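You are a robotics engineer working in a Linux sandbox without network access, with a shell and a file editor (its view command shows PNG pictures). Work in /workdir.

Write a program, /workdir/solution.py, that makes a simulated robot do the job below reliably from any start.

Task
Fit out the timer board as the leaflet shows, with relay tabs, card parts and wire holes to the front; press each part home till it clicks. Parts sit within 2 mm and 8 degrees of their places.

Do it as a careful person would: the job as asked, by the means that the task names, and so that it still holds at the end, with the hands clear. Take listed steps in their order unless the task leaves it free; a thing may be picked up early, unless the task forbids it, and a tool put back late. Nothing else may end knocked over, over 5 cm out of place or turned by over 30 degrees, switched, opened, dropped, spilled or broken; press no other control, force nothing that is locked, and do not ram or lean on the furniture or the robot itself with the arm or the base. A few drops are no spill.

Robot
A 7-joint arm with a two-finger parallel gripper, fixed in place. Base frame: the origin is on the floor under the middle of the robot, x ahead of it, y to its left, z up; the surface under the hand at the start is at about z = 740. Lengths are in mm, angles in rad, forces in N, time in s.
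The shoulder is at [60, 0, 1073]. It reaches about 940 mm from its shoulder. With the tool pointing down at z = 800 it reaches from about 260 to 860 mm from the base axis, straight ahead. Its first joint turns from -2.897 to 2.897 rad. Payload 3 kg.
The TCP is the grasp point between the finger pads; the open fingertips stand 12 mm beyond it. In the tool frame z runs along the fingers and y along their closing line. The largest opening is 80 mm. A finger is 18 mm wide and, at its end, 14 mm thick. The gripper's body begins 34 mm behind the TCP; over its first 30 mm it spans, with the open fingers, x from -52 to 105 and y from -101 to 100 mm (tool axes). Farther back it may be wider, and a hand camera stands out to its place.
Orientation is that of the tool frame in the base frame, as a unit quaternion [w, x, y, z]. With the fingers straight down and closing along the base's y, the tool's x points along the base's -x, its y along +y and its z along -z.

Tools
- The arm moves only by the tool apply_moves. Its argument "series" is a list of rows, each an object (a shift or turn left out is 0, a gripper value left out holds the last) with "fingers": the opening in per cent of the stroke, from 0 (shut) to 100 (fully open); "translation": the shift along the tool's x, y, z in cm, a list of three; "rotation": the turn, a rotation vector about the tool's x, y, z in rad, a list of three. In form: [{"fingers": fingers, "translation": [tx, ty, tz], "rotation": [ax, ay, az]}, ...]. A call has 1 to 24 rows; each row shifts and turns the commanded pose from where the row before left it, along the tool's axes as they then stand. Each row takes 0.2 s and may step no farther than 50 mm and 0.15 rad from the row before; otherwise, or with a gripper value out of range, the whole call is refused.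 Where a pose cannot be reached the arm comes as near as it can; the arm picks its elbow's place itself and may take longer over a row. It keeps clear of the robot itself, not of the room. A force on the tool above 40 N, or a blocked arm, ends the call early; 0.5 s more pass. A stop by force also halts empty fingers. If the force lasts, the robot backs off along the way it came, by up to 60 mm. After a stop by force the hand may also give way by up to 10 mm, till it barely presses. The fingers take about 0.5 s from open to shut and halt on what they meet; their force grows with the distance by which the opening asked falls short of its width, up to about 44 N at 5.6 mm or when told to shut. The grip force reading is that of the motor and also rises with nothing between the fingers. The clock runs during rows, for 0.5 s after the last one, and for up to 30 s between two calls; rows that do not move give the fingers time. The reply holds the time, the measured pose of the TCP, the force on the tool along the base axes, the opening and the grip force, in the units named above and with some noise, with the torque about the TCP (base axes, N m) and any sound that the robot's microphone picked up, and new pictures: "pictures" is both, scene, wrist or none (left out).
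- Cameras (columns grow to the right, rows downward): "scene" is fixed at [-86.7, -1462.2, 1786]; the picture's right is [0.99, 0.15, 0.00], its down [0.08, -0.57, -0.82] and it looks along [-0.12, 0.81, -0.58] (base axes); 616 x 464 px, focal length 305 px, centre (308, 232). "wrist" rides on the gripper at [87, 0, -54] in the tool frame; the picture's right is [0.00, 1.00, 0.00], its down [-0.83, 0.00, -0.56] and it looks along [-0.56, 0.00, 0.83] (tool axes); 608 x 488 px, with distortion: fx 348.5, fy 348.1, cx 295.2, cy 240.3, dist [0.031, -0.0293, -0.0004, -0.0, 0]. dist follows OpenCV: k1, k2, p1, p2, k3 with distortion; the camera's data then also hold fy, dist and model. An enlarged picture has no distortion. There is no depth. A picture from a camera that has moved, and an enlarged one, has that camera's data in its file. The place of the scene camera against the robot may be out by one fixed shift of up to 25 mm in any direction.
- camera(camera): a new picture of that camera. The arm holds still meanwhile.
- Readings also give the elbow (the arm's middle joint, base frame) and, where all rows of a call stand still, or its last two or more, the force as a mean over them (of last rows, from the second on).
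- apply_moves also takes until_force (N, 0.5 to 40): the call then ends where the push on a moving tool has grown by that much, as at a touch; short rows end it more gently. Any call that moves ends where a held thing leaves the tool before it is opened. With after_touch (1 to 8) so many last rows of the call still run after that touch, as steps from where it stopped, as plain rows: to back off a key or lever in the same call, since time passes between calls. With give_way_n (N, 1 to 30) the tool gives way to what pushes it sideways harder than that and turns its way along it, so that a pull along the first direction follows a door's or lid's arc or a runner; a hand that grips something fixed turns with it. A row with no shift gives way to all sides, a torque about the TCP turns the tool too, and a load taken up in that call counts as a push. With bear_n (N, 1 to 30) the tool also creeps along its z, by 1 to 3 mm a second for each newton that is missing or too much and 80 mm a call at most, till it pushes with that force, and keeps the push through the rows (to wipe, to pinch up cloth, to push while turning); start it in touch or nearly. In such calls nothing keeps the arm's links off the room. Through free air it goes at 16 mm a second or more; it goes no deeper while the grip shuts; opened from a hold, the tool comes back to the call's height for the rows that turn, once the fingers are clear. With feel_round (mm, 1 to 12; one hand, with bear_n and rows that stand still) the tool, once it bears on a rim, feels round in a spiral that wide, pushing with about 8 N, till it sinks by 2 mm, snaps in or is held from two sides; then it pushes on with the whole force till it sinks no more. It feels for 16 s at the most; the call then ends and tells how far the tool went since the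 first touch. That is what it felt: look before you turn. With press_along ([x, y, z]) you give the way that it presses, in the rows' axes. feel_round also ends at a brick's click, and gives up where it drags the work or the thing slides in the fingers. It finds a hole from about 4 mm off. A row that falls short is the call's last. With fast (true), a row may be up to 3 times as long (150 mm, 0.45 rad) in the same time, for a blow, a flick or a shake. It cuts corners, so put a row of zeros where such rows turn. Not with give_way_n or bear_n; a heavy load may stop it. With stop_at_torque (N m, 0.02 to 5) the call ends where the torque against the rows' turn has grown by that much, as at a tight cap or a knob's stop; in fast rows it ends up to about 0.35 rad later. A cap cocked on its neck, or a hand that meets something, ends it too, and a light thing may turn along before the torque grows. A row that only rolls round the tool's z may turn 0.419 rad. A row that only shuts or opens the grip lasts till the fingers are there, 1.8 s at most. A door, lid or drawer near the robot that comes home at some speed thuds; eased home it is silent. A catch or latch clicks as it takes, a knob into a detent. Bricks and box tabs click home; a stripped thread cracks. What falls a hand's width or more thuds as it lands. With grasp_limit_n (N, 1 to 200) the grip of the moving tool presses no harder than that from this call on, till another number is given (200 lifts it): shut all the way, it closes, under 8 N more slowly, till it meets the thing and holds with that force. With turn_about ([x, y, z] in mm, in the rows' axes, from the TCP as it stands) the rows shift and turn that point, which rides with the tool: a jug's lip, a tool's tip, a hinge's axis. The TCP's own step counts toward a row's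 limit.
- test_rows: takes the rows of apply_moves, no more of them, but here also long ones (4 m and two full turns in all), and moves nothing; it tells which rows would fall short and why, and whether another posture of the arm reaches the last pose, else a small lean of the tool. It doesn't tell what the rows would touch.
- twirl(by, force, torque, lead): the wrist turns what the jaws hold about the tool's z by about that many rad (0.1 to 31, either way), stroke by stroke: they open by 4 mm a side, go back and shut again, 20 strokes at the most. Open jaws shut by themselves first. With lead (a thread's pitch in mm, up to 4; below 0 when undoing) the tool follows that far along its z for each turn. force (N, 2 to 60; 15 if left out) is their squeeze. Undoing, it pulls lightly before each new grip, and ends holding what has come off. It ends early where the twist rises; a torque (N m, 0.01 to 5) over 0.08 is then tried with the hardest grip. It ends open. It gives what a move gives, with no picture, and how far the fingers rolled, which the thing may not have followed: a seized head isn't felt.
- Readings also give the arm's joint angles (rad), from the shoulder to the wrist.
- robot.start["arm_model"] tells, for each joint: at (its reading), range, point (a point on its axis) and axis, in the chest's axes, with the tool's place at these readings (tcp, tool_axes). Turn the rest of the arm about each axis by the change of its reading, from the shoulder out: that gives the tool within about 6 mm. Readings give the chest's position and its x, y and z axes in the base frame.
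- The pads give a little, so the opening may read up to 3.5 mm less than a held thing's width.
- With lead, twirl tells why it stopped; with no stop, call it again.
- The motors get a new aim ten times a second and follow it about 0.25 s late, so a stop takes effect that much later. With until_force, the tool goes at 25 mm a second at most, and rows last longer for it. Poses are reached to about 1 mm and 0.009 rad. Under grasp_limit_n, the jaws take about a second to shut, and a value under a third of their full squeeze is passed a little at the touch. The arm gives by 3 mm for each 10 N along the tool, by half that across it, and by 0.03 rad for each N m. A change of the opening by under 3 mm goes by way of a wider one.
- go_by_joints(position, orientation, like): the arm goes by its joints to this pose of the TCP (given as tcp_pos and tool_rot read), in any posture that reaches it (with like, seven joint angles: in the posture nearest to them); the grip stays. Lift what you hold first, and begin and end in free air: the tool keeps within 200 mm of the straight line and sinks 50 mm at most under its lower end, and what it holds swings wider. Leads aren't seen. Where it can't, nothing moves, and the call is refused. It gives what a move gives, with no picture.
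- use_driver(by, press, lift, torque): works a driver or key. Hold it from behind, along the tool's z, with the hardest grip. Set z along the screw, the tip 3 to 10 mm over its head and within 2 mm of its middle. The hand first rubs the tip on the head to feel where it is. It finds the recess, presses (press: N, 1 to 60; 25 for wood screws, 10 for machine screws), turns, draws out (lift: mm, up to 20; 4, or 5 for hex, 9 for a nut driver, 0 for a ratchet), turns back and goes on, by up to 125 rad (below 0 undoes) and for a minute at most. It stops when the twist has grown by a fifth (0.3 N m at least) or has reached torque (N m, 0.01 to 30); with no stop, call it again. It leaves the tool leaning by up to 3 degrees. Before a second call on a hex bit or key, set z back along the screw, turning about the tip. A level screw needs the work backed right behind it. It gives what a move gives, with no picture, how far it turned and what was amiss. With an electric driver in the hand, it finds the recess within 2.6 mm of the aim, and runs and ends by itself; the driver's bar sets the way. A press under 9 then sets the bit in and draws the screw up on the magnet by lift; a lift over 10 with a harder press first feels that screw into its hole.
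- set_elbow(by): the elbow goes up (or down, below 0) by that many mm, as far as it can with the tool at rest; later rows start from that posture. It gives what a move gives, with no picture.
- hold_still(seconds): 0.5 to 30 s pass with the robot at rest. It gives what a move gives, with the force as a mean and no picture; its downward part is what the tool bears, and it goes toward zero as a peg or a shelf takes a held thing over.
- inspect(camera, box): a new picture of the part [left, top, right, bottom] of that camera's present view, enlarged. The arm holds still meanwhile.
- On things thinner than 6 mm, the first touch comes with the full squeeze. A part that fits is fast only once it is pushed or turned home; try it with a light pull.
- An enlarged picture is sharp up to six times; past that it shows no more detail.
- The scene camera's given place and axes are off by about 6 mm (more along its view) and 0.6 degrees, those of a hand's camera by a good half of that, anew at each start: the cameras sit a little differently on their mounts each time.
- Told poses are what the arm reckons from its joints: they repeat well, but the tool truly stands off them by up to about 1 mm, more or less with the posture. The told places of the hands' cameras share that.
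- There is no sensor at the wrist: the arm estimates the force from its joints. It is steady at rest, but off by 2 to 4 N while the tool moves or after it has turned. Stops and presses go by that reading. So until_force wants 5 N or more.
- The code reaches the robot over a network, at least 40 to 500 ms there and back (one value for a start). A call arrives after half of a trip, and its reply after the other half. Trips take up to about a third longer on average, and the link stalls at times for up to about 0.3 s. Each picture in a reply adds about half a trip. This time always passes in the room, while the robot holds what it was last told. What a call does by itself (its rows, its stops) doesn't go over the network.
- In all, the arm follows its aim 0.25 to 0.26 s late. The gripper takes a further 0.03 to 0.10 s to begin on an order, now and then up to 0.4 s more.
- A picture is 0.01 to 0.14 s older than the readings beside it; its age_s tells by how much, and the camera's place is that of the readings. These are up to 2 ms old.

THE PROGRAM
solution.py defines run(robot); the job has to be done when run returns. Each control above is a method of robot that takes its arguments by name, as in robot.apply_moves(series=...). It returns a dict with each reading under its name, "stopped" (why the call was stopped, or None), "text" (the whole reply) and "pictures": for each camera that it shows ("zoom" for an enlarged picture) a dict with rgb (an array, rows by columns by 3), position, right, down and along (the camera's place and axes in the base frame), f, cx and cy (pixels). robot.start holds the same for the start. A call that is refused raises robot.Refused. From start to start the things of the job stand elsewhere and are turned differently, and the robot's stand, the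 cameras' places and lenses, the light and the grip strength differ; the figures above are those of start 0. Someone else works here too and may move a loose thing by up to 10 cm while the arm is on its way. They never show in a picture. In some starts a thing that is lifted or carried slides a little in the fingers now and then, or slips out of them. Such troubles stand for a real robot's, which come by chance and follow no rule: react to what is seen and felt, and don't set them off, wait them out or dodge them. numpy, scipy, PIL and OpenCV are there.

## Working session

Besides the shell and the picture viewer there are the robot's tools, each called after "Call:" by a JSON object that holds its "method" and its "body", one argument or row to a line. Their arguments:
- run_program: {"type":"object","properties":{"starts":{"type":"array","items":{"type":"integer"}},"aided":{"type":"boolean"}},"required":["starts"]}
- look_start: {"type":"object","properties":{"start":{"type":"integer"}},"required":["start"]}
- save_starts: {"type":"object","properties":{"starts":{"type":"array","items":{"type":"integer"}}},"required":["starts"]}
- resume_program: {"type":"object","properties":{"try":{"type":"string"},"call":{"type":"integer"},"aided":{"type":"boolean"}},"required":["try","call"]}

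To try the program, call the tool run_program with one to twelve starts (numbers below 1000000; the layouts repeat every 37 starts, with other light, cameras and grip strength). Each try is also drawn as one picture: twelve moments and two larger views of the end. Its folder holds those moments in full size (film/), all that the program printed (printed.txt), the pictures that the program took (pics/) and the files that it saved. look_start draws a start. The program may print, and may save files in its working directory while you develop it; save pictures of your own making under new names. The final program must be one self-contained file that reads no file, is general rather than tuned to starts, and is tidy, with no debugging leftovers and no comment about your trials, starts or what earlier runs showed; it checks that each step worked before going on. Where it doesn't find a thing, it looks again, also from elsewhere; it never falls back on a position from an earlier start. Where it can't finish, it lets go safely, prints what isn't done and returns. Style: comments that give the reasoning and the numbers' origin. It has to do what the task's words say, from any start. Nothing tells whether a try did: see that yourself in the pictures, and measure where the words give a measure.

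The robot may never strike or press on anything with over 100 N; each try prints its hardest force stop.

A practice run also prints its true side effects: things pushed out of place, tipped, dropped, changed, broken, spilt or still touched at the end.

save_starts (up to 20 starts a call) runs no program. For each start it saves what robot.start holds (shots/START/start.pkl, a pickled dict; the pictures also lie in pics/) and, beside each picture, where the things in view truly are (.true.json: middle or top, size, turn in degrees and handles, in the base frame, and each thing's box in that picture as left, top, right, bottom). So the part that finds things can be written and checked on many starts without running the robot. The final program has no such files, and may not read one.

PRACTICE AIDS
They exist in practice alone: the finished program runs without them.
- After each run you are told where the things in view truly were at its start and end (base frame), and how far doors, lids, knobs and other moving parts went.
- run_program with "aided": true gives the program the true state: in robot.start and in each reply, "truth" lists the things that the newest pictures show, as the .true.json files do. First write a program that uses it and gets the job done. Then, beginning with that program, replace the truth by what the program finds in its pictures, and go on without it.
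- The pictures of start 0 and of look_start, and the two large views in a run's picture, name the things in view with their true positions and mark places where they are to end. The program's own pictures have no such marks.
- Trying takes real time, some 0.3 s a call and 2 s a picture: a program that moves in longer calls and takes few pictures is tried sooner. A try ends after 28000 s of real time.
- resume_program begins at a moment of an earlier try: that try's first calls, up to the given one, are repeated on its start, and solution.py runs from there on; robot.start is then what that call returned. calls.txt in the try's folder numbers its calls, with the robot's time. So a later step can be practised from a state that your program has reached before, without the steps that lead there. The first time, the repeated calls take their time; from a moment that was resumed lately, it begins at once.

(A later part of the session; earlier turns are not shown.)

```bash
cd /workdir && cat src/80_job.py
```

```text
# ---------------------------------------------------------------------------------------------
# The job
# ---------------------------------------------------------------------------------------------
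class Job:
    def __init__(self, arm):
        self.arm, self.scene, self.surveys, self.grip = arm, None, 0, None

    def get_bearings(self):
        self.scene = Scene(self.arm)
        self.scene.get_bearings()

    def fit_part(self, steps):
        """Do the first of the steps left. Each round acts on what is seen then."""
        scene, name = self.scene, steps[0][0].name
        troubles, troubled, self.surveys = 0, False, 0
        for _ in range(24):
            tool = None
            try:
                if troubled:
                    self.free_hand()
                    # A lost part must be found first, and something may have been put in the way.
                    if troubles % 2 == 0 or any(scene.missing(kind) for kind, _ in steps):
                        scene.take_stock(scene.survey(troubles - 1))
                    troubled = False
                move = self.next_move(steps)
                if move is None:
                    break
                tool = move.start @ move.grip.tool
                self.pick(move)
                tool = move.end @ move.grip.tool
                if move.final:
                    self.press_home(move.end)
                    self.let_go()
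                    move.part.frame, move.part.seated = move.end, True
                    return
                self.set_down(move.end)
            except Trouble as trouble:
                print(f"{name}: {trouble}")
                troubles, troubled = troubles + 1, True
                if tool is not None:
                    scene.mishaps.append(tool)
                if troubles == 9:
                    break
        raise Trouble(f"the {name} couldn't be found, taken or pressed home")

    def next_move(self, steps):
        """What to move next: the step's part, or one in its way. Looks round if need be."""
        scene, (kind, seat) = self.scene, steps[0]
        goal = scene.board @ pose(seat)
        move = plan_ahead(scene, steps)
        while move is None:
            wanted = sorted(scene.loose(kind), key=lambda part: norm(part.frame - goal))
            for planner, part in itertools.product((plan, plan_fetching, plan_clearing), wanted):
                move = move or planner(scene, part, goal)
            if move or self.surveys == 4:
                break
            # It may have been taken for another of its colour, so those are all looked at anew.
            doubtful = [part for part in scene.loose() if part.kind in look_alikes(kind)]
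            scene.parts = [part for part in scene.parts if part not in doubtful]
            scene.take_stock(scene.survey(self.surveys))
            self.surveys += 1
        return move

    # -- picking

    def pick(self, move):
        arm, scene, part, grip = self.arm, self.scene, move.part, move.grip
        part.frame, self.grip, arm.sounds = move.start, grip, ""
        up = way_up(part.frame @ grip.tool)
        scene.travel(shifted(part.frame @ grip.tool, 30 * up), opening=grip.opening)
        # A last look, from the posture of the grasp: the part may have been moved meanwhile.
        shot = arm.zoom(part.middle, part.kind.size + 30)
        share, frame = refine([shot], part.kind, part.frame, [1.5, 1.5, 0.3, 0.01, 0.01, 0.05],
                              (2, 1, 0.5, 0.6), scene.around(part.middle, [part]))
        if share < FOUND or norm(carry(frame, part.kind.middle) - part.middle) > 4:
            self.look_again(part)
            raise Trouble("it isn't where it was")
        part.frame = frame
        tool = frame @ grip.tool
        arm.settle(shifted(tool, 20 * up))
        # 8 N is twice what the force reading may be off by while the tool moves.
        if arm.shift(-20 * up, step=3, until_force=8, rest=1) and arm.tool[2, 3] > tool[2, 3] + 1.5:
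            arm.shift(30 * up)
            self.look_again(part)
            raise Trouble("the hand met something on its way down")
        arm.settle(tool)
        if grip.deeper and move.route is None:
            arm.shift(-grip.deeper * Z, step=1, rest=1)
        arm.follow([], opening=0, rest=1)
        if not self.holds():
            arm.follow([], opening=grip.opening, rest=1)
            arm.shift(30 * up, step=8)
            self.look_again(part)
            raise Trouble("the fingers didn't close on it squarely")
        # The pads centre and square the part; only its place along their faces stays as it was.
        miss = (inv(arm.tool) @ tool)[:3, 3]
        scene.held, scene.in_hand = part, shifted(inv(grip.tool), miss * (1, 0, 1))
        free = move.route is None or self.slide(move.route)
        # The lift is guarded, so that a part which is caught on something isn't torn off it.
        if not free or arm.shift(20 * Z, step=4, until_force=25) or not self.holds():
            self.let_go()
            self.look_again(part)
            raise Trouble("it didn't come up with the hand")

    def slide(self, route):
        """Draw the held pin along a route of 1 mm steps. Returns whether it got to the end.

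        The pin drags with up to 20 N, and the arm yields 0.35 mm to each N. So each step aims that
        far ahead of where the hand is, and 3 mm more, in the direction that the route goes on.
        """
        arm, reached, level = self.arm, [-np.inf] * 4, (1, 1, 0)
        while self.holds():
            here = arm.tool[:3, 3]
            reached.append(norm(route - here, axis=1).argmin())
            if reached[-1] > len(route) - 4 or reached[-1] < reached[-5] + 2:   # there, or jammed
                break
            way = (route[min(reached[-1] + 4, len(route) - 1)] - here) * level
            lag = (arm.aim[:3, 3] - here) * level
            if arm.follow([shifted(arm.aim, way / norm(way) * min(norm(lag) + 3, 10) - lag)]):
                break
        arm.shift((arm.tool - arm.aim)[:3, 3] * level)
        return reached[-1] > len(route) - 4

    def holds(self):
        """Whether the opening suits the grip. The pads give, so it reads 1 to 2 mm too little."""
        width = self.grip.width
        if self.grip.rough:
            return EMPTY < self.arm.gap < width + 3.5
        return max(width - 2.8, EMPTY) < self.arm.gap < width + 0.5

    def look_again(self, part):
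        """Forget a part, and find whatever of its colour now lies there."""
        self.scene.parts.remove(part)
        self.scene.examine(part.middle, look_alikes(part.kind))

    # -- placing

    def see_in_hand(self):
        """Measure the held part's pose in the hand, where it may have slid down or swung."""
        arm, scene, kind = self.arm, self.scene, self.scene.held.kind
        if not self.holds():
            raise Trouble("it has slipped in the fingers")
        middle = carry(scene.in_hand, kind.middle)
        centred = shifted(scene.in_hand, -carry(scene.in_hand, kind.hold[3] * Z) * Y)
        shot = arm.zoom(carry(arm.tool, middle), kind.size + 25)
        blockers = scene.around(carry(arm.tool, middle))
        down = shot.tool[:3, :3].T @ -Z * (1, 0, 1)

        def match(guess, reaches):
            """The pads leave it a shift along their faces and a swing about their closing line."""
            def place(values, _=None):
                return shot.tool @ turned_about(middle, values[3] * Y) @ shifted(guess, values[:3])

            values, share = fit([shot], kind.solids, place, [0.7, 0.5, 1, 0.03], reaches, blockers)
            seen = inv(shot.tool) @ place(values)
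            # A changed pose must fit clearly better, the more so if it isn't just a slide down.
            shift = carry(seen, kind.middle) - middle
            doubt = (min(0.02 * norm(shift), 0.05) + 0.03 * abs(np.cross(shift, down)[1])
                     + norm(turn_vector(seen @ inv(centred))))
            return share - min(doubt, 0.2), seen

        guesses = [shifted(turned_about(4 * Z, swung * Y) @ centred, slid * down)
                   for slid in np.arange(-2, 13, 2) for swung in (-0.3, -0.15, 0, 0.15, 0.3)]
        guesses += [shifted(centred, aside * X) for aside in (-6, -4, -2, 2, 4, 6)]
        likely = sorted((match(guess, (1.2,)) for guess in guesses), key=first, reverse=True)[:4]
        guesses = [centred] + [guess for _, guess in likely]
        share, seen = max((match(guess, (1.5, 0.8, 0.4, 0.5)) for guess in guesses), key=first)
        if share < 0.15:
            raise Trouble("it can't be made out in the fingers")
        scene.in_hand = seen

    def hover(self, goal):
        """Hold the part over a pose, checked by eye. Returns the tool's pose that puts it there."""
        scene = self.scene
        for _ in range(3):
            planned = goal @ inv(scene.in_hand)
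            scene.travel(shifted(planned, 22 * Z))      # its foot then clears any rim by 10 mm
            if not self.grip.rough:
                self.see_in_hand()
            tool, obstacles = goal @ inv(scene.in_hand), scene.obstacles()
            if (obstacles.clearance(HAND, tool) < 1
                    or obstacles.clearance(finger_solids(self.grip.opening - 2), tool) < -1):
                raise Trouble("as it is held now, the hand would be in the way")
            if norm(turn_vector(tool @ inv(planned))) < 0.1:
                break
        return tool

    def local_offset(self, goal):
        """The arm's own error varies by 1 mm with its posture; the board, seen now, shows it."""
        arm, scene, here = self.arm, self.scene, pose(goal[:3, 3])
        blockers = [solid for part in scene.parts if part is not scene.held
                    for solid in part.solids]
        blockers += moved(scene.held.kind.solids, arm.tool @ scene.in_hand)
        values, share = fit([arm.look()], moved(BOARD, inv(here) @ scene.board),
                            lambda v, _: nudged(here, v), [0.7, 0.7, 0.5, 0.002, 0.002, 0.003],
                            (1.5, 1, 0.6, 0.6), blockers)
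        return values[:3] * (share > 0.3)

    def press_home(self, goal):
        arm, part = self.arm, self.scene.held
        for hardest in (30, 36):        # under the 40 N at which the robot stops by itself
            try:
                tool = self.hover(goal)
            except Trouble:
                # A part that slips right over its seat can drop in and click home by itself.
                if "snap" in arm.sounds and norm((arm.tool @ self.scene.in_hand - goal)[:2, 3]) < 5:
                    return
                raise
            tool = shifted(tool, self.local_offset(goal))
            arm.settle(shifted(tool, 13 * Z))
            # The catches give at 10 to 20 N, and the arm yields 1 mm to each 2 N. A harder push
            # follows only where the part has gone into its socket, not where it stands on the rim.
            arm.shift(-25 * Z, step=1.2, until_force=9 if part.kind is SINK else 21)
            entered = arm.tool[2, 3] < tool[2, 3] + 6.5
            if part.kind is not SINK and entered and "snap" not in arm.sounds:
                arm.shift(-22 * Z, step=1.2, until_force=hardest)
            short = arm.tool[2, 3] - tool[2, 3]
            arm.shift(max(arm.tool[2, 3] - arm.aim[2, 3] - 1, 0) * Z, step=3, rest=1)   # ease off
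            # The heat sink has no catch: it is home once it has sunk into its 5 mm deep frame.
            if short < 2 if part.kind is SINK else "snap" in arm.sounds:
                return
            print(f"{part.kind.name}: no click, {short:.1f} mm short")
            arm.shift((22 - short) * Z, step=3)
        raise Trouble("it doesn't click home")

    def set_down(self, goal):
        arm, part = self.arm, self.scene.held
        tool = self.hover(goal)
        arm.settle(shifted(tool, 12 * Z))
        arm.shift(-13 * Z, step=1.2, until_force=6, rest=1)
        if arm.tool[2, 3] > tool[2, 3] + (10 if self.grip.rough else 5):
            arm.shift(20 * Z, step=4)
            raise Trouble("it met something as it was set down")
        self.let_go()
        self.look_again(part)

    def let_go(self):
        arm, scene = self.arm, self.scene
        if arm.gap > EMPTY:
            scene.held.frame = arm.tool @ scene.in_hand
        scene.held = None
        arm.follow([], opening=self.grip.opening, rest=1)
        arm.shift(30 * way_up(arm.tool), step=8)

    def free_hand(self):
        """After trouble: leave what the fingers still hold on a free spot, lowered to a touch."""
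        arm, scene, part = self.arm, self.scene, self.scene.held
        if part is None:
            return
        self.grip = Grip(inv(scene.in_hand), arm.gap + 1, rough=self.grip.rough)
        if arm.gap > EMPTY:
            try:
                _, goal = cheapest_rest(scene, part, [self.grip], np.zeros(1))
                if goal is not None:
                    self.set_down(goal)
            except Trouble as trouble:
                print(f"{part.kind.name}: {trouble}")
        if scene.held is None:
            return
        if arm.gap > EMPTY:             # held in no known way: lower it from an upright hand
            spot = carry(scene.board, free_spots(scene, scene.obstacles(), arm.tool[:3, 3])[0])
            scene.travel(pose(spot + 75 * Z, tool_rotation(heading_of(scene.board) + np.pi)))
            arm.shift(-65 * Z, step=3, until_force=6)
            self.let_go()
            self.look_again(part)
        else:
            scene.parts.remove(part)
            scene.held = None
            arm.follow([], opening=OPEN / 2, rest=1)

    def withdraw(self):
        """Hand empty, open, and well above the board."""
        self.free_hand()
        self.scene.look_at((0, -40, 35), 0, 0.2, 350)


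def persist(action):
    """Try something up to three times."""
    for _ in range(2):
        try:
            return action()
        except Trouble as trouble:
            print(f"Trying again: {trouble}")
    return action()


def run(robot):
    job, steps = Job(Arm(robot)), list(STEPS)
    # A fit that finds nothing to work on ends in a ValueError; the hand is withdrawn then too.
    failures = (Trouble, robot.Refused, ValueError)
    try:
        persist(job.get_bearings)
        while steps:
            job.fit_part(steps)
            steps.pop(0)
        print("All parts are fitted.")
    except failures as trouble:
        print(f"Stopped: {trouble}. Not fitted: {', '.join(kind.name for kind, _ in steps)}.")
    try:
        if job.scene:
            persist(job.withdraw)
    except failures as trouble:
        print(f"The hand couldn't be withdrawn: {trouble}.")
```

```bash
cd /workdir && cat dev/trace.py | head -120; grep -h -i "fuse" runs/024_start*/trace.txt | grep -i -E "examine|found" | head -40
```

```text
np.set_printoptions(suppress=True,linewidth=170,precision=1)
_T=[]; _R=[None]
def say(*a):
    _T.append(f"[{len(_R[0].log)-1}] "+' '.join(str(x) for x in a)); open('trace.txt','a').write(_T[-1]+'\n')
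def _wrap(cls,name,tag=None,after=None):
    f=getattr(cls,name) if cls else globals()[name]
    def g(*a,**k):
        old=_R[0].tag
        if tag: _R[0].tag=tag(*a,**k) if callable(tag) else tag
        t=_time.process_time()
        try: r=f(*a,**k)
        finally: _R[0].tag=old
        if after: after(r,_time.process_time()-t,*a,**k)
        return r
    if cls: setattr(cls,name,g)
    else: globals()[name]=g
_S=[None]
def _b(F): return carry(inv(_S[0].board),F)
def _d(F): G=inv(_S[0].board)@F; return f"{G[:3,3]} yaw {np.degrees(heading_of(G)):.0f} tilt {np.degrees(angle_between(G[:3,2],Z)):.0f}"
def _t(F): G=inv(_S[0].board)@F; h,l=heading_and_lean(F); return f"h {np.degrees(wrap(h-heading_of(_S[0].board))):.0f} lean {np.degrees(norm(l)):.0f}"
_wrap(Scene,'__init__',after=lambda r,t,s,a:_S.__setitem__(0,s))
_wrap(Scene,'get_bearings','cal',after=lambda r,t,s:say('bearings',s.board[:3,3],'leaflet',_d(s.leaflet),'parts',len(s.parts),'missing',[k.name for k in KINDS if s.missing(k)],f'cpu {t:.0f}'))
def _dump(r,t,s): _pickle.dump(dict(board=s.board,leaflet=s.leaflet,parts=[(p.kind.name,p.frame) for p in s.parts],camera=s.arm.camera.__dict__),open('scene.pkl','wb'))
_wrap(Scene,'get_bearings',after=_dump)
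_wrap(Scene,'survey','survey')
_last=[0]
_wrap(Scene,'recognise',after=lambda r,t,*a:_last.__setitem__(0,_last[0]+[round(float(r[0]),2)]))
def _ex(s,spot,kinds): _last[0]=[]; return 'examine '+kinds[0].name
_wrap(Scene,'examine',_ex,after=lambda r,t,s,spot,kinds:say('examine',kinds[0].hue or kinds[0].name,_last[0],(r.kind.name+' '+_d(r.frame)) if r else f'NOTHING at {_b(spot)}'))
_wrap(Job,'next_move',after=lambda r,t,*a:say('MOVE',r.part.kind.name,f'own {r.grip.cost:.1f}'+' ROUGH'*r.grip.rough+(f' SLIDE to {_b(r.route[-1])}' if r.route is not None else ''),'final' if r.final else 'to '+_d(r.end),'w',r.grip.width,r.grip.tool[:3,3],'pick',_t(r.start@r.grip.tool),'put',_t(r.end@r.grip.tool),f'cpu {t:.0f}') if r else say('NO MOVE'))
_fits=[]
_wrap(None,'fit',after=lambda r,t,*a,**k:_fits.append(r))
_wrap(Job,'pick',lambda s,m:'pick '+m.part.kind.name,after=lambda r,t,s,m:say('  picked',f'share {_fits[-1][1]:.2f}',_fits[-1][0][:3],'gap',s.arm.gap,'q',np.array(s.arm.reply['joint angles'])))
_wrap(Job,'slide',after=lambda r,t,s,q:say('  slid',r,_b(s.arm.tool[:3,3])))
_h=[0]; _H={}
def _ih(s): _h[0]=s.scene.in_hand; return 'hand '+s.scene.held.kind.name
_wrap(Job,'see_in_hand',after=lambda r,t,s:_H.__setitem__(len(_R[0].log)-1,(s.scene.held.kind.name,s.scene.in_hand)))
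_wrap(Job,'see_in_hand',_ih,after=lambda r,t,s:say('  in hand',[round(float(f[1]),2) for f in _fits[-4:]],carry(s.scene.in_hand,s.scene.held.kind.middle)-carry(_h[0],s.scene.held.kind.middle),np.degrees(turn_vector(s.scene.in_hand@inv(_h[0])))))
def _ph(r,t,s,g):
    L=_R[0].log; j=[i for i in range(len(L)-5,len(L)) if L[i][1].get('until_force') in(9,21,30)]
    say('  HOME board',f'{_fits[-1][1]:.2f}',_fits[-1][0][:3],'pushes',len(j),f'dz {L[j[-1]][2]["tcp_pos"][2]-(g@inv(s.scene.in_hand))[2,3]:.1f}' if j else '',s.arm.sounds)
_wrap(Job,'press_home','press',after=_ph)
_fp=Job.fit_part
def _fit_part(s,steps):
    try: _fp(s,steps)
    except Trouble as e: print('GAVE UP',e); s.free_hand()
Job.fit_part=_fit_part
_print=print
def print(*a): say('!!',*a); _print(*a)
_run=run
def run(robot):
    _R[0]=robot=Recorder(robot); t=_time.process_time()
    try: _run(robot)
    finally:
        import resource; say('cpu',round(_time.process_time()-t),'MB',resource.getrusage(0).ru_maxrss//1000); robot.save(); _pickle.dump(_H,open('hands.pkl','wb')); open('trace.txt','w').write('\n'.join(_T)+'\n')
[66] examine fuse [0.99] fuse [232.2  12.3  11.7] yaw -180 tilt 0
[71] examine fuse [0.92] fuse [232.1  50.1  11. ] yaw -179 tilt 0
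[67] examine fuse [0.88] fuse [232.2  11.8  11.8] yaw -180 tilt 0
[71] examine fuse [0.98] fuse [232.2  49.6  12. ] yaw 180 tilt 0
[63] examine fuse [0.98] fuse [231.9  12.   10.5] yaw 180 tilt 0
[67] examine fuse [0.93] fuse [232.1  50.1  10.7] yaw 180 tilt 0
[73] examine fuse [0.99] fuse [232.4  11.8  11. ] yaw -180 tilt 0
[77] examine fuse [0.97] fuse [232.2  49.8  11.3] yaw 180 tilt 0
[67] examine fuse [0.97] fuse [231.9  11.9  11.3] yaw -180 tilt 0
[71] examine fuse [0.98] fuse [231.8  49.9  10.8] yaw 180 tilt 0
[64] examine fuse [0.96] fuse [232.2  12.1  11.3] yaw -180 tilt 0
[68] examine fuse [0.98] fuse [232.   50.1  11.1] yaw -180 tilt 0
[68] examine fuse [0.85] fuse [231.7  11.9  10.9] yaw -180 tilt 0
[72] examine fuse [0.93] fuse [231.9  49.5  10.7] yaw 180 tilt 0
[71] examine fuse [0.99] fuse [231.9  12.   10.7] yaw 180 tilt 0
[75] examine fuse [0.96] fuse [232.1  49.9  11. ] yaw -180 tilt 0
[67] examine fuse [0.97] fuse [232.1  12.1  11.3] yaw 180 tilt 0
[72] examine fuse [0.98] fuse [232.3  49.8  11. ] yaw -180 tilt 0
[71] examine fuse [0.98] fuse [231.8  11.7  11.3] yaw 180 tilt 0
[75] examine fuse [0.99] fuse [231.9  49.7  11.6] yaw 180 tilt 0
[61] examine fuse [0.97] fuse [232.2  12.   11. ] yaw 180 tilt 0
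[65] examine fuse [0.98] fuse [232.2  50.   11. ] yaw 180 tilt 0
[67] examine fuse [0.93] fuse [232.4  11.5  11.5] yaw 180 tilt 0
[71] examine fuse [0.82] fuse [231.8  49.8  11.5] yaw -180 tilt 0
```

```bash
cd /workdir && cat src/20_models.py; cat build
```

```text
# ---------------------------------------------------------------------------------------------
# Shapes of the kit and the hand, measured from calibrated close-up pictures and by touch.
# The board's frame: origin on the bench under its middle, x to the right, y to the back, z up.
# A part's frame: origin in the middle of its foot, z up, its front towards -y.
# ---------------------------------------------------------------------------------------------
BOARD_TOP, RIM = 20, 28                 # heights of the board's face and of its sockets' rims
SINK_AT = (70, 42)
CARD_SLOTS = ((-76, 54), (-8, 54))
FUSE_CLIPS = ((70, -14), (70, -50))
RELAY_SOCKETS = ((-88, 0), (-50, 0), (-12, 0))
BLOCK_SOCKETS = ((-90, -54), (-54, -54), (-8, -54))
STUCK_FOOT = 8.5                        # height of a pin's tip when its stem is through the board
POLE = 7.62                             # pitch of a terminal block's poles

# The rack and the tray are screwed down beside the board. Their nests: where a part's foot rests.
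RACK_X, TRAY_X = -235, 232
CARD_NESTS = [(RACK_X, y, 5.4) for y in (-3.5, 46.5)]
FUSE_NESTS = [(TRAY_X, y, 10.9) for y in (11.5, 49.5)]
PIN_NESTS = [(RACK_X + dx, -65.1, 7.2) for dx in (-22, 22)]
BENCH_LEFT, BENCH_RIGHT, BENCH_FRONT = -405, 400, -200


def board_solids():
    x, y = SINK_AT
    solids = [box(0, 0, 230, 150, BOARD_TOP - 1.6, BOARD_TOP, "green", radius=3)]
    solids += [box(*slot, 51.5, 9, BOARD_TOP, 29, "light") for slot in CARD_SLOTS]
    solids += [box(*socket, 23.5, 29.6, BOARD_TOP, RIM, "dark") for socket in RELAY_SOCKETS]
    for poles, socket in enumerate(BLOCK_SOCKETS, 2):
        size = (poles * POLE + 2.3, 12.3)
        solids += [box(*socket, *size, BOARD_TOP, RIM),
                   top_mark(oblong(*socket, *size), RIM, "light")]
    solids += [top_mark(oblong(x, y, 26, 18, 4.5), RIM + 0.3, "light"),     # paste on the chip
               box(x, y, 40, 30, BOARD_TOP, RIM)]
    for side in (-1, 1):                # the heat sink's posts and frame, and the fuse clips
        solids += [top_mark(oblong(x + 30 * side, y, 14, 14, 2), RIM + 0.1, "light"),
                   top_mark(circle(x + 30 * side, y, 4.5), RIM + 0.1, "dark"),
                   box(x + 30 * side, y, 14, 14, BOARD_TOP, RIM),
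                   box(x, y + 20 * side, 82, 2, BOARD_TOP, 33),
                   box(x + 40 * side, y, 2, 42, BOARD_TOP, 33)]
        solids += [box(cx + 15.8 * side, cy, 11.5, 15.5, BOARD_TOP, 31.5) for cx, cy in FUSE_CLIPS]
    capacitors = [box(24, cy, 8, 8, BOARD_TOP, 30.5, radius=3) for cy in (-6, -30)]
    screws = [box(sx, sy, 7, 7, BOARD_TOP, 21.5) for sx in (-108, 108) for sy in (-68, 68)]
    return solids + capacitors + screws


BOARD = board_solids()
UNDER_BOARD = box(0, 0, 228, 148, 0, BOARD_TOP - 1.6)
BASES = [box(0, 0, 264, 160, 0, 8), UNDER_BOARD]
BASES += [box(x, -15.5, 100, 180, 0, 5) for x in (RACK_X, TRAY_X)]
FIXTURES = BASES + [box(RACK_X, PIN_NESTS[0][1], 70, 22, 5, 18.2)]          # and the nests
FIXTURES += [box(x, y, 52, 10, 5, 13.5) for x, y, _ in CARD_NESTS]
FIXTURES += [box(x + dx, y, 12, 17, 5, 16.5) for dx in (-16, 16) for x, y, _ in FUSE_NESTS]
FIXTURES += [box(TRAY_X + dx, y, width, 13, 5, 13)
             for dx, y, width in ((-23, -36, 19), (21, -36, 26), (0, -80, 34))]
FIXTURES += [box(700, 100, 470, 900, 0, 150)]       # room for whatever is on the next table
BENCH = box(0, 100, 1000, 620, -50, 0)

# The leaflet is a 420 mm wide sheet that leans back from its foot edge, where its frame lies.
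# It can slide, so the wedge that the hand keeps clear of is 4 mm larger.
LEAFLET = Solid([(x, y + dy, z) for x in (-210, 210) for y, z in ((0, 1.5), (190, 265))
                 for dy in (0, 3)], "light")
LEAFLET_STAND = Solid([(x, y, z) for x in (-214, 214) for y, z in ((-6, 0), (189, 271), (260, 0))])


class Kind:
    """A kind of thing. The first of its solids is its body.

    `hold` is the piece of that which is gripped: width, depth, height, and z of its middle.
    `twins` are the motions that leave it looking and fitting the same. `flips` are the half turns
    that only leave its coloured outline the same.
    """

    def __init__(self, name, hue, solids, hold=None, round_about=None, two_way=False,
                 flip_axes=()):
        self.name, self.hue, self.solids, self.hold = name, hue, solids, hold
        self.round_about = round_about
        self.corners = corners_of([solid for solid in solids if solid.opaque])
        low, high = self.corners.min(0), self.corners.max(0)
        self.middle, self.size = (low + high) / 2, norm(high - low)
        centre = (solids[0].corners.min(0) + solids[0].corners.max(0)) / 2
        self.flips = [np.eye(4)] + [turned_about(centre, np.pi * axis) for axis in flip_axes]
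        self.twins = [pose(rotation=turn(angle * Z)) for angle in ((0, np.pi) if two_way else (0,))]
        if round_about is not None:
            self.twins = [turned_about(self.middle, angle * round_about) @ twin
                          for angle in np.arange(24) * np.pi / 12 for twin in self.twins]


def relay_kind(hue):
    sole = at_height(oblong(0, 0, 15.4, 21.4), 0)           # of its chamfered black foot
    solids = [box(0, 0, 21.5, 28, 8, 40, hue, radius=1.5, bevel=0.8),
              Solid(np.vstack([sole, box(0, 0, 18, 24, 2, 8).corners]), "dark"),
              box(0, -9.3, 12, 6, 40, 41.2, "not " + hue, radius=1.2)]      # the tab
    return Kind(f"{hue} relay", hue, solids, (21.5, 28, 22, 29), flip_axes=(X, Y, Z))


def block_kind(name, poles):
    width = poles * POLE
    solids = [box(0, 0, width, 13, 8, 23, "lime", bevel=0.5),
              box(0, 0, width - 2.2, 7.6, 0.4, 8, "lime")]
    for x in (np.arange(poles) - (poles - 1) / 2) * POLE:
        solids += [top_mark(circle(x, 2, 4.7), 23.2, "not green"),              # screw
                   side_mark(oblong(x, 14.7, 4.5, 6.1), -6.55, "not green")]    # wire hole
    return Kind(f"{name} terminal block", "lime", solids, (width, 13, 15, 15.5), flip_axes=(Z,))


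def card_kind(name, hue, components):
    """`components` holds the (x, width, thickness, foot, top) of the larger ones on its front."""
    solids = [box(0, 0, 56, 1.6, 9.3, 50, hue), box(0, 0, 44, 1.6, 0, 9.3)]
    solids += [box(x, -0.8 - thick / 2, width, thick, foot, top, "not " + hue)
               for x, width, thick, foot, top in components]
    solids += [side_mark(oblong(x, 34.2, 2, 4), -0.85, "not " + hue) for x in range(-20, 21, 8)]
    return Kind(f"{hue} {name} card", hue, solids, (56, 1.6, 16, 42), flip_axes=(Z,))


def sink_kind():
    plate = [top_mark(oblong(0, 0, 76, 36, 1.5), 3.8, "any")]
    plate += [top_mark(circle(x, 0, 5.3), 3.8, "dark") for x in (-30, 30)]
    solids = [box(0, 0, 36, 36, 3.8, 25.9), box(0, 0, 76, 36, 0, 3.8, radius=1.5)]
    solids += plate + moved(plate, turned_about(1.9 * Z, np.pi * X))    # from above and from below
    solids += [top_mark(oblong(0, 4.28 * fin, 36, 1.7), 26, "light") for fin in range(-4, 5)]
    for sign in (-1, 1):                # the ends of its base and fins show its lean in the hand
        solids += [end_mark(oblong(0, 1.9, 33, 3.8), 38.05 * sign, "any")]
        solids += [end_mark(oblong(4.28 * fin, 14.9, 1.7, 22.2), 18.05 * sign, "any")
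                   for fin in (-4, 0, 4)]
        solids += [side_mark(oblong(0, z, width, height), 18.05 * sign, "any")
                   for z, width, height in ((1.9, 73, 3.8), (14.9, 36, 22.2))]
    return Kind("heat sink", None, solids, (36, 36, 24, 14), two_way=True)


def fuse_kind():
    def ring(x, diameter):
        return at_height(circle(0, 5.15, diameter), x)[:, [2, 0, 1]]
    solids = [Solid(np.vstack([ring(-10, 9.8), ring(10, 9.8)]), "any")]
    for end in (-1, 1):                 # a metal cap with a bevelled end face
        cap = np.vstack([ring(10 * end, 10.3), ring(18.3 * end, 10.3), ring(19 * end, 9)])
        solids += [Solid(cap, "any"), Solid(ring(19.05 * end, 9), "any", facing=end * X)]
    return Kind("fuse", None, solids, (38, 9.8, 0, 5.15), round_about=X, two_way=True)


SINK, FUSE = sink_kind(), fuse_kind()
PIN = Kind("push pin", "orange", [turned_piece([(11, 13), (22, 13), (23, 11)], "orange"),
                                  turned_piece([(0, 2), (2.2, 4), (11, 4)], "orange")],
           (13, 13, 10, 17), round_about=Z)
RED_CARD = card_kind("display", "red", [(0, 36, 5.2, 12.5, 28.4)])
PURPLE_CARD = card_kind("logic", "purple", [(-6, 30, 2.2, 15, 22.6), (19.2, 5, 2.4, 13, 25)])
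CARDS = [RED_CARD, PURPLE_CARD]
BLUE_RELAY, YELLOW_RELAY = relay_kind("blue"), relay_kind("yellow")
BLOCKS = [block_kind("short", 2), block_kind("medium", 3), block_kind("long", 4)]
BALL = [(24 + 16.3 * np.sin(a), 32.6 * np.cos(a)) for a in np.linspace(-1.4, 1.4, 15)]
DISH = Kind("dish with a ball", "red",  # not of the kit: it is only found to be kept clear of
            [turned_piece(BALL, "red"), turned_piece([(0, 72), (19, 72)])], round_about=Z)
KINDS = [SINK, PIN, RED_CARD, PURPLE_CARD, FUSE, BLUE_RELAY, YELLOW_RELAY, *BLOCKS, DISH]

# The leaflet's steps 2 to 7, in order: each part with the place of its foot when it is home.
STEPS = [(SINK, (*SINK_AT, RIM))]
STEPS += [(PIN, (SINK_AT[0] + dx, SINK_AT[1], RIM + 4 - 11)) for dx in (-30, 30)]
STEPS += [(kind, (*slot, BOARD_TOP)) for kind, slot in zip(CARDS, CARD_SLOTS)]
STEPS += [(FUSE, (*clips, 23.3)) for clips in FUSE_CLIPS]
STEPS += [(kind, (*socket, BOARD_TOP))
          for kind, socket in zip((BLUE_RELAY, YELLOW_RELAY, BLUE_RELAY), RELAY_SOCKETS)]
STEPS += [(kind, (*socket, BOARD_TOP)) for kind, socket in zip(BLOCKS, BLOCK_SOCKETS)]

# The hand, in the tool's frame. The camera's place is from the robot's description; calibration
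# finds the rest. Behind the fingers: the body, a bar on one side, the camera, and the wrist.
CAMERA_ON_TOOL = pose((86.8, 0, -53.6), turn(-0.5972 * Y) @ turn(np.pi / 2 * Z))
HAND = [box(0, 0, 64, 204, -112, -34), box(-26, 0, 52, 92, -112, -44.5),
        Solid([(x, y, z) for y in (-22, 22)
               for x, z in ((30, -48.5), (96, -48.5), (110, -66), (110, -112), (30, -112))]),
        box(0, 0, 112, 112, -280, -112, radius=45)]


@functools.lru_cache(64)
def finger_solids(gap, oversize=0.0):
    """Each finger is a pad, 18 mm wide and 14.7 thick, on a shank that flares outwards."""
    def piece(side, levels):
        return Solid([(x, side * (gap / 2 + y), z) for z, inner, outer, half in levels
                      for y in (inner - oversize, outer + oversize)
                      for x in (-half - oversize, half + oversize)])
    return [piece(side, levels) for side in (-1, 1) for levels in (
        [(12 - oversize, 0, 14.7, 9), (-7, 0, 14.7, 9)],
        [(-5, 3.5, 15.5, 9.2), (-22, 8.5, 26, 11), (-60, 8.5, 26, 11)])]
#!/bin/bash
cd /workdir
if [ "$1" = final ]; then cat src/*.py > solution.py; else cat src/*.py dev/rec.py dev/trace.py > solution.py; [ -n "$1" ] && echo "$1" >> solution.py; fi
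python3 -m py_compile solution.py
```

```bash
cd /workdir && grep -H "examine fuse" runs/0{19,20,21,22,23,24,25,26}_start*/trace.txt | grep -v NOTHING | grep -v -E "fuse \[23[12]\.[0-9]* +(1[12]|49|50)\." | sed 's#runs/##; s#/trace.txt##' | cut -c1-150 | head -60; echo; grep -h "examine fuse" runs/0{19,23,24}_start*/trace.txt | grep -E "fuse \[23[12]\.[0-9]* +(1[12]|49|50)\." | sed -E 's/.*examine fuse \[([^]]*)\].*/\1/' | awk -F, '{m=0; for(i=1;i<=NF;i++) if($i+0>m) m=$i+0; print m}' | sort -n | head -8
```

```text
020_start10:[431] examine fuse [0.98] fuse [232.5  10.5  11.3] yaw -180 tilt 0
020_start10:[537] examine fuse [0.95] fuse [231.4  10.9  11. ] yaw -180 tilt 0
020_start10:[568] examine fuse [0.73] fuse [  62.6 -129.9    0.9] yaw 180 tilt 0
020_start10:[639] examine fuse [0.75] fuse [  65.6 -129.7    0.3] yaw 180 tilt 0
020_start22:[441] examine fuse [0.61, 0.79] fuse [ 126.5 -124.8   -0.1] yaw 180 tilt 0
020_start22:[478] examine fuse [0.64] fuse [ 126.6 -124.8   -0.3] yaw 180 tilt 0
025_start49:[279] examine fuse [0.4, 0.7] fuse [ 51.1 -72.5   5.2] yaw 180 tilt 0
025_start49:[317] examine fuse [0.73] fuse [  76.1 -132.5   -0.3] yaw 180 tilt 0
025_start49:[365] examine fuse [0.74] fuse [  74.1 -131.1   -0.2] yaw 179 tilt 0
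025_start49:[412] examine fuse [0.62, 0.78] fuse [  76.2 -128.9    0. ] yaw 179 tilt 0
025_start49:[464] examine fuse [0.72] fuse [  76.1 -129.2    1.1] yaw 178 tilt 0
025_start49:[515] examine fuse [0.75] fuse [  99.9 -130.7    0.1] yaw -180 tilt 0
025_start49:[602] examine fuse [0.98] fuse [232.5  10.6  10.8] yaw 180 tilt 0
025_start49:[642] examine fuse [0.71] fuse [  75.2 -130.6    0.6] yaw 180 tilt 1
025_start50:[397] examine fuse [0.34, 0.45, 0.61] fuse [96.8 68.3 18.9] yaw 177 tilt 9
025_start50:[477] examine fuse [0.75] fuse [  69.  -134.4    0.4] yaw 180 tilt 0
025_start50:[569] examine fuse [0.73] fuse [  69.3 -130.7    0.3] yaw -180 tilt 0
025_start50:[615] examine fuse [0.98] fuse [231.5  10.9  11. ] yaw -180 tilt 0
026_start1:[572] examine fuse [0.49, 0.35, 0.33] fuse [ 70.5 -14.6  26.6] yaw -0 tilt 10
026_start1:[572] !! [572] examine fuse [0.49, 0.35, 0.33] fuse [ 70.5 -14.6  26.6] yaw -0 tilt 10
026_start1:[603] examine fuse [0.75] fuse [ 71.2 -12.6  23.8] yaw 2 tilt 20
026_start1:[624] examine fuse [0.8] fuse [ 114.6 -130.3    0.5] yaw -179 tilt 0
026_start1:[680] examine fuse [0.93] fuse [ 68.6 -49.6  29.7] yaw -0 tilt 0
026_start13:[838] examine fuse [0.81] fuse [ 62.8 -25.3  20.6] yaw -142 tilt 0
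026_start13:[845] examine fuse [0.8] fuse [ 63.  -25.2  20.4] yaw -142 tilt 0
026_start13:[883] examine fuse [0.55, 0.47, 0.48] fuse [ 66.2 -25.7  25. ] yaw -144 tilt 4
026_start13:[890] examine fuse [0.41, 0.64] fuse [ 77.5 -72.2   6.7] yaw 179 tilt 5
026_start13:[903] examine fuse [0.89] fuse [ 63.1 -25.2  20.1] yaw -142 tilt 0
026_start13:[921] examine fuse [0.81] fuse [ 62.9 -25.2  20.6] yaw -142 tilt 0
026_start13:[972] examine fuse [0.47, 0.52, 0.44] fuse [ 68.8 -13.9  24. ] yaw -2 tilt 3
026_start13:[979] examine fuse [0.48, 0.7] fuse [ 58.3 -72.5   5.1] yaw 179 tilt 1
026_start13:[998] examine fuse [0.87] fuse [ 62.8 -25.1  20.1] yaw 45 tilt 0
026_start13:[1009] examine fuse [0.83] fuse [ 62.7 -25.2  20.9] yaw 45 tilt 0
026_start13:[1044] examine fuse [0.85] fuse [ 63.6 -24.9  21.3] yaw 45 tilt 0
026_start13:[1049] examine fuse [0.7] fuse [ 78.8 -72.9   5.2] yaw -180 tilt 1
026_start13:[1066] examine fuse [0.87] fuse [ 63.2 -25.   19.9] yaw 45 tilt 0
026_start13:[1075] examine fuse [0.31, 0.36, 0.68] fuse [ 55.9 -69.7   5.4] yaw -180 tilt 4
026_start13:[1090] examine fuse [0.8] fuse [ 62.9 -25.   20.8] yaw 46 tilt 0
026_start26:[221] examine fuse [0.93] fuse [ 69.4 -13.7  29.6] yaw -0 tilt 0
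026_start26:[283] examine fuse [0.64] fuse [ 69.3 -13.8  24.4] yaw -0 tilt 0
026_start26:[311] examine fuse [0.78] fuse [ 140.4 -123.1    0.8] yaw -176 tilt 0
026_start26:[356] examine fuse [0.78] fuse [ 133.6 -125.1    0.5] yaw -176 tilt 0
026_start26:[399] examine fuse [0.77] fuse [ 129.1 -124.8    0.1] yaw -179 tilt 0
026_start26:[445] examine fuse [0.76] fuse [329.9  -8.7   0.1] yaw 91 tilt 0
026_start26:[487] examine fuse [0.8] fuse [ 134.5 -123.9    0.4] yaw 180 tilt 0
026_start26:[526] examine fuse [0.68] fuse [329.1  -8.4  -0.2] yaw 91 tilt 0
026_start26:[555] examine fuse [0.9] fuse [ 58.9 -28.1  20.6] yaw -154 tilt 0
026_start26:[564] examine fuse [0.76] fuse [ 58.5 -27.9  20.7] yaw -154 tilt 0
026_start26:[571] examine fuse [0.89] fuse [ 59.  -28.2  20.8] yaw -154 tilt 0
026_start26:[577] examine fuse [0.79] fuse [ 58.6 -28.   20.2] yaw -154 tilt 0
026_start26:[584] examine fuse [0.81] fuse [ 58.8 -27.9  20. ] yaw -154 tilt 0
026_start8:[379] examine fuse [0.47, 0.4, 0.4] fuse [ 68.8 -14.2  26.1] yaw 0 tilt 6
026_start8:[379] !! [379] examine fuse [0.47, 0.4, 0.4] fuse [ 68.8 -14.2  26.1] yaw 0 tilt 6
026_start8:[411] examine fuse [0.7] fuse [ 69.5 -14.9  26.3] yaw -2 tilt 9
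026_start8:[456] examine fuse [0.81] fuse [ 108.5 -131.7    0.3] yaw -178 tilt 0
026_start8:[517] examine fuse [0.62] fuse [ 69.6 -13.7  24.4] yaw -0 tilt 0
026_start8:[528] examine fuse [0.66] fuse [ 69.5 -14.1  24. ] yaw -0 tilt 0
026_start8:[541] examine fuse [0.64] fuse [ 69.4 -13.7  24.1] yaw 0 tilt 0
026_start8:[553] examine fuse [0.66] fuse [ 69.6 -14.2  24.3] yaw -0 tilt 0
026_start8:[568] examine fuse [0.65] fuse [ 69.4 -13.8  24.4] yaw 0 tilt 0

0.82
0.85
0.86
0.88
0.9
0.9
0.91
0.91grep: runs/021_start*/trace.txt: No such file or directory
grep: runs/022_start*/trace.txt: No such file or directory
```

```bash
cd /workdir && grep -n -E "medium|lime|!!" runs/026_start8/trace.txt | cut -c1-190 | tail -70
```

```text
169:[887] examine lime [0.18, 0.1, 0.06] NOTHING at [-90.  -54.   31.7]
170:[895] examine lime [0.12, 0.15, 0.15] NOTHING at [-54.  -54.   31.7]
171:[904] examine lime [0.14, 0.1, 0.11] NOTHING at [ -8.  -54.   31.7]
172:[911] examine lime [0.87] long terminal block [250.4 -99.8   4.9] yaw -76 tilt 1
173:[916] examine lime [0.8] medium terminal block [303.6 102.4   0.9] yaw 113 tilt 1
174:[928] examine lime [0.06, 0.08, 0.11] NOTHING at [-90.  -54.   31.7]
175:[936] examine lime [0.14, 0.13, 0.13] NOTHING at [-54.  -54.   31.7]
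176:[945] examine lime [0.08, 0.13, 0.18] NOTHING at [ -8.  -54.   31.7]
177:[956] examine lime [0.0, 0.0] NOTHING at [-67.9 -22.8  22. ]
178:[960] examine lime [0.91] long terminal block [251.1 -99.6   5.3] yaw -76 tilt 1
179:[964] examine lime [0.85] medium terminal block [304.  102.   -0.1] yaw 113 tilt 1
180:[973] examine lime [0.0] NOTHING at [-25.  -21.5  22. ]
181:[982] examine lime [0.08, 0.09, 0.1] NOTHING at [-90.  -54.   31.7]
182:[993] examine lime [0.13, 0.13, 0.07] NOTHING at [-54.  -54.   31.7]
183:[1002] examine lime [0.12, 0.13, 0.11] NOTHING at [ -8.  -54.   31.7]
184:[1009] examine lime [0.85] medium terminal block [304.1 101.8  -0.2] yaw 113 tilt 1
185:[1013] examine lime [0.89] long terminal block [250.5 -99.8   5.3] yaw -76 tilt 0
186:[1022] examine lime [0.08, 0.16, 0.19] NOTHING at [-90.  -54.   31.7]
187:[1032] examine lime [0.12, 0.1, 0.11] NOTHING at [-54.  -54.   31.7]
188:[1041] examine lime [0.12, 0.12, 0.14] NOTHING at [ -8.  -54.   31.7]
190:[1041] !! GAVE UP the short terminal block couldn't be found, taken or pressed home
191:[1041] !! empty seat:
192:[1051] examine lime [0.13, 0.09, 0.11] NOTHING at [-54.  -54.   31.7]
193:[1051] !! [1051] examine lime [0.13, 0.09, 0.11] NOTHING at [-54.  -54.   31.7]
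194:[1051] MOVE medium terminal block own 0.1 final w 13 [-2.7  0.  23. ] pick h -67 lean 20 put h -180 lean 20 cpu 0
195:[1064] examine lime [0.25] NOTHING at [303.9 101.7  11.5]
196:[1064] !! medium terminal block: it isn't where it was
197:[1069] examine lime [] NOTHING at [342.1 149.9  22. ]
198:[1078] examine lime [0.0, 0.0] NOTHING at [-48.1  41.5  22. ]
199:[1087] examine lime [0.0, 0.0] NOTHING at [-45.8 -18.   22. ]
200:[1096] examine lime [0.0, 0.0] NOTHING at [-25.5 -24.9  22. ]
201:[1105] examine lime [0.06, 0.1, 0.2] NOTHING at [-90.  -54.   31.7]
202:[1114] examine lime [0.16, 0.1, 0.08] NOTHING at [-54.  -54.   31.7]
203:[1122] examine lime [0.12, 0.15, 0.15] NOTHING at [ -8.  -54.   31.7]
204:[1129] examine lime [0.91] long terminal block [251.  -99.7   4.9] yaw -76 tilt 0
205:[1131] examine lime [] NOTHING at [342.1 149.8  22. ]
206:[1140] examine lime [0.0, 0.03] NOTHING at [-47.6  40.7  22. ]
207:[1149] examine lime [0.0] NOTHING at [-26.3 -25.1  22. ]
208:[1159] examine lime [0.14, 0.07, 0.08] NOTHING at [-90.  -54.   31.7]
209:[1168] examine lime [0.08, 0.14, 0.17] NOTHING at [-54.  -54.   31.7]
210:[1178] examine lime [0.12, 0.08, 0.11] NOTHING at [ -8.  -54.   31.7]
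211:[1185] examine lime [0.87] long terminal block [ 250.5 -100.     4.9] yaw -76 tilt 1
212:[1188] examine lime [] NOTHING at [350.4 151.4  22. ]
213:[1198] examine lime [0.16, 0.19, 0.08] NOTHING at [-90.  -54.   31.7]
214:[1206] examine lime [0.1, 0.12, 0.15] NOTHING at [-54.  -54.   31.7]
215:[1215] examine lime [0.14, 0.14, 0.1] NOTHING at [ -8.  -54.   31.7]
216:[1226] examine lime [0.0, 0.0] NOTHING at [-67.5 -22.3  22. ]
217:[1230] examine lime [0.92] long terminal block [251.1 -99.4   5.2] yaw -76 tilt 0
218:[1232] examine lime [] NOTHING at [348.4 148.5  22. ]
219:[1241] examine lime [0.08, 0.17, 0.21] NOTHING at [-90.  -54.   31.7]
220:[1252] examine lime [0.14, 0.1, 0.11] NOTHING at [-54.  -54.   31.7]
221:[1261] examine lime [0.16, 0.14, 0.11] NOTHING at [ -8.  -54.   31.7]
222:[1268] examine lime [0.91] long terminal block [250.9 -99.6   5.8] yaw -76 tilt 1
223:[1270] examine lime [] NOTHING at [345.3 150.5  22. ]
224:[1279] examine lime [0.07, 0.15, 0.19] NOTHING at [-90.  -54.   31.7]
225:[1291] examine lime [0.14, 0.1, 0.1] NOTHING at [-54.  -54.   31.7]
226:[1300] examine lime [0.14, 0.13, 0.15] NOTHING at [ -8.  -54.   31.7]
228:[1300] !! GAVE UP the medium terminal block couldn't be found, taken or pressed home
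229:[1300] !! empty seat:
230:[1309] examine lime [0.12, 0.07, 0.13] NOTHING at [ -8.  -54.   31.7]
231:[1309] !! [1309] examine lime [0.12, 0.07, 0.13] NOTHING at [ -8.  -54.   31.7]
236:[1327] !! long terminal block: it has slipped in the fingers
238:[1335] examine lime [0.74] long terminal block [ 10.7 -69.1  20.5] yaw -0 tilt 0
239:[1337] examine lime [] NOTHING at [341.6 149.8  22. ]
240:[1346] examine lime [0.0, 0.0] NOTHING at [-48.6  41.3  22. ]
241:[1355] examine lime [0.0, 0.0] NOTHING at [-24.5 -25.3  22. ]
242:[1364] examine lime [0.12, 0.16, 0.12] NOTHING at [-90.  -54.   31.7]
243:[1376] examine lime [0.13, 0.1, 0.11] NOTHING at [-54.  -54.   31.7]
244:[1385] examine lime [0.12, 0.11, 0.08] NOTHING at [ -8.  -54.   31.7]
249:[1406] !! All parts are fitted.
```

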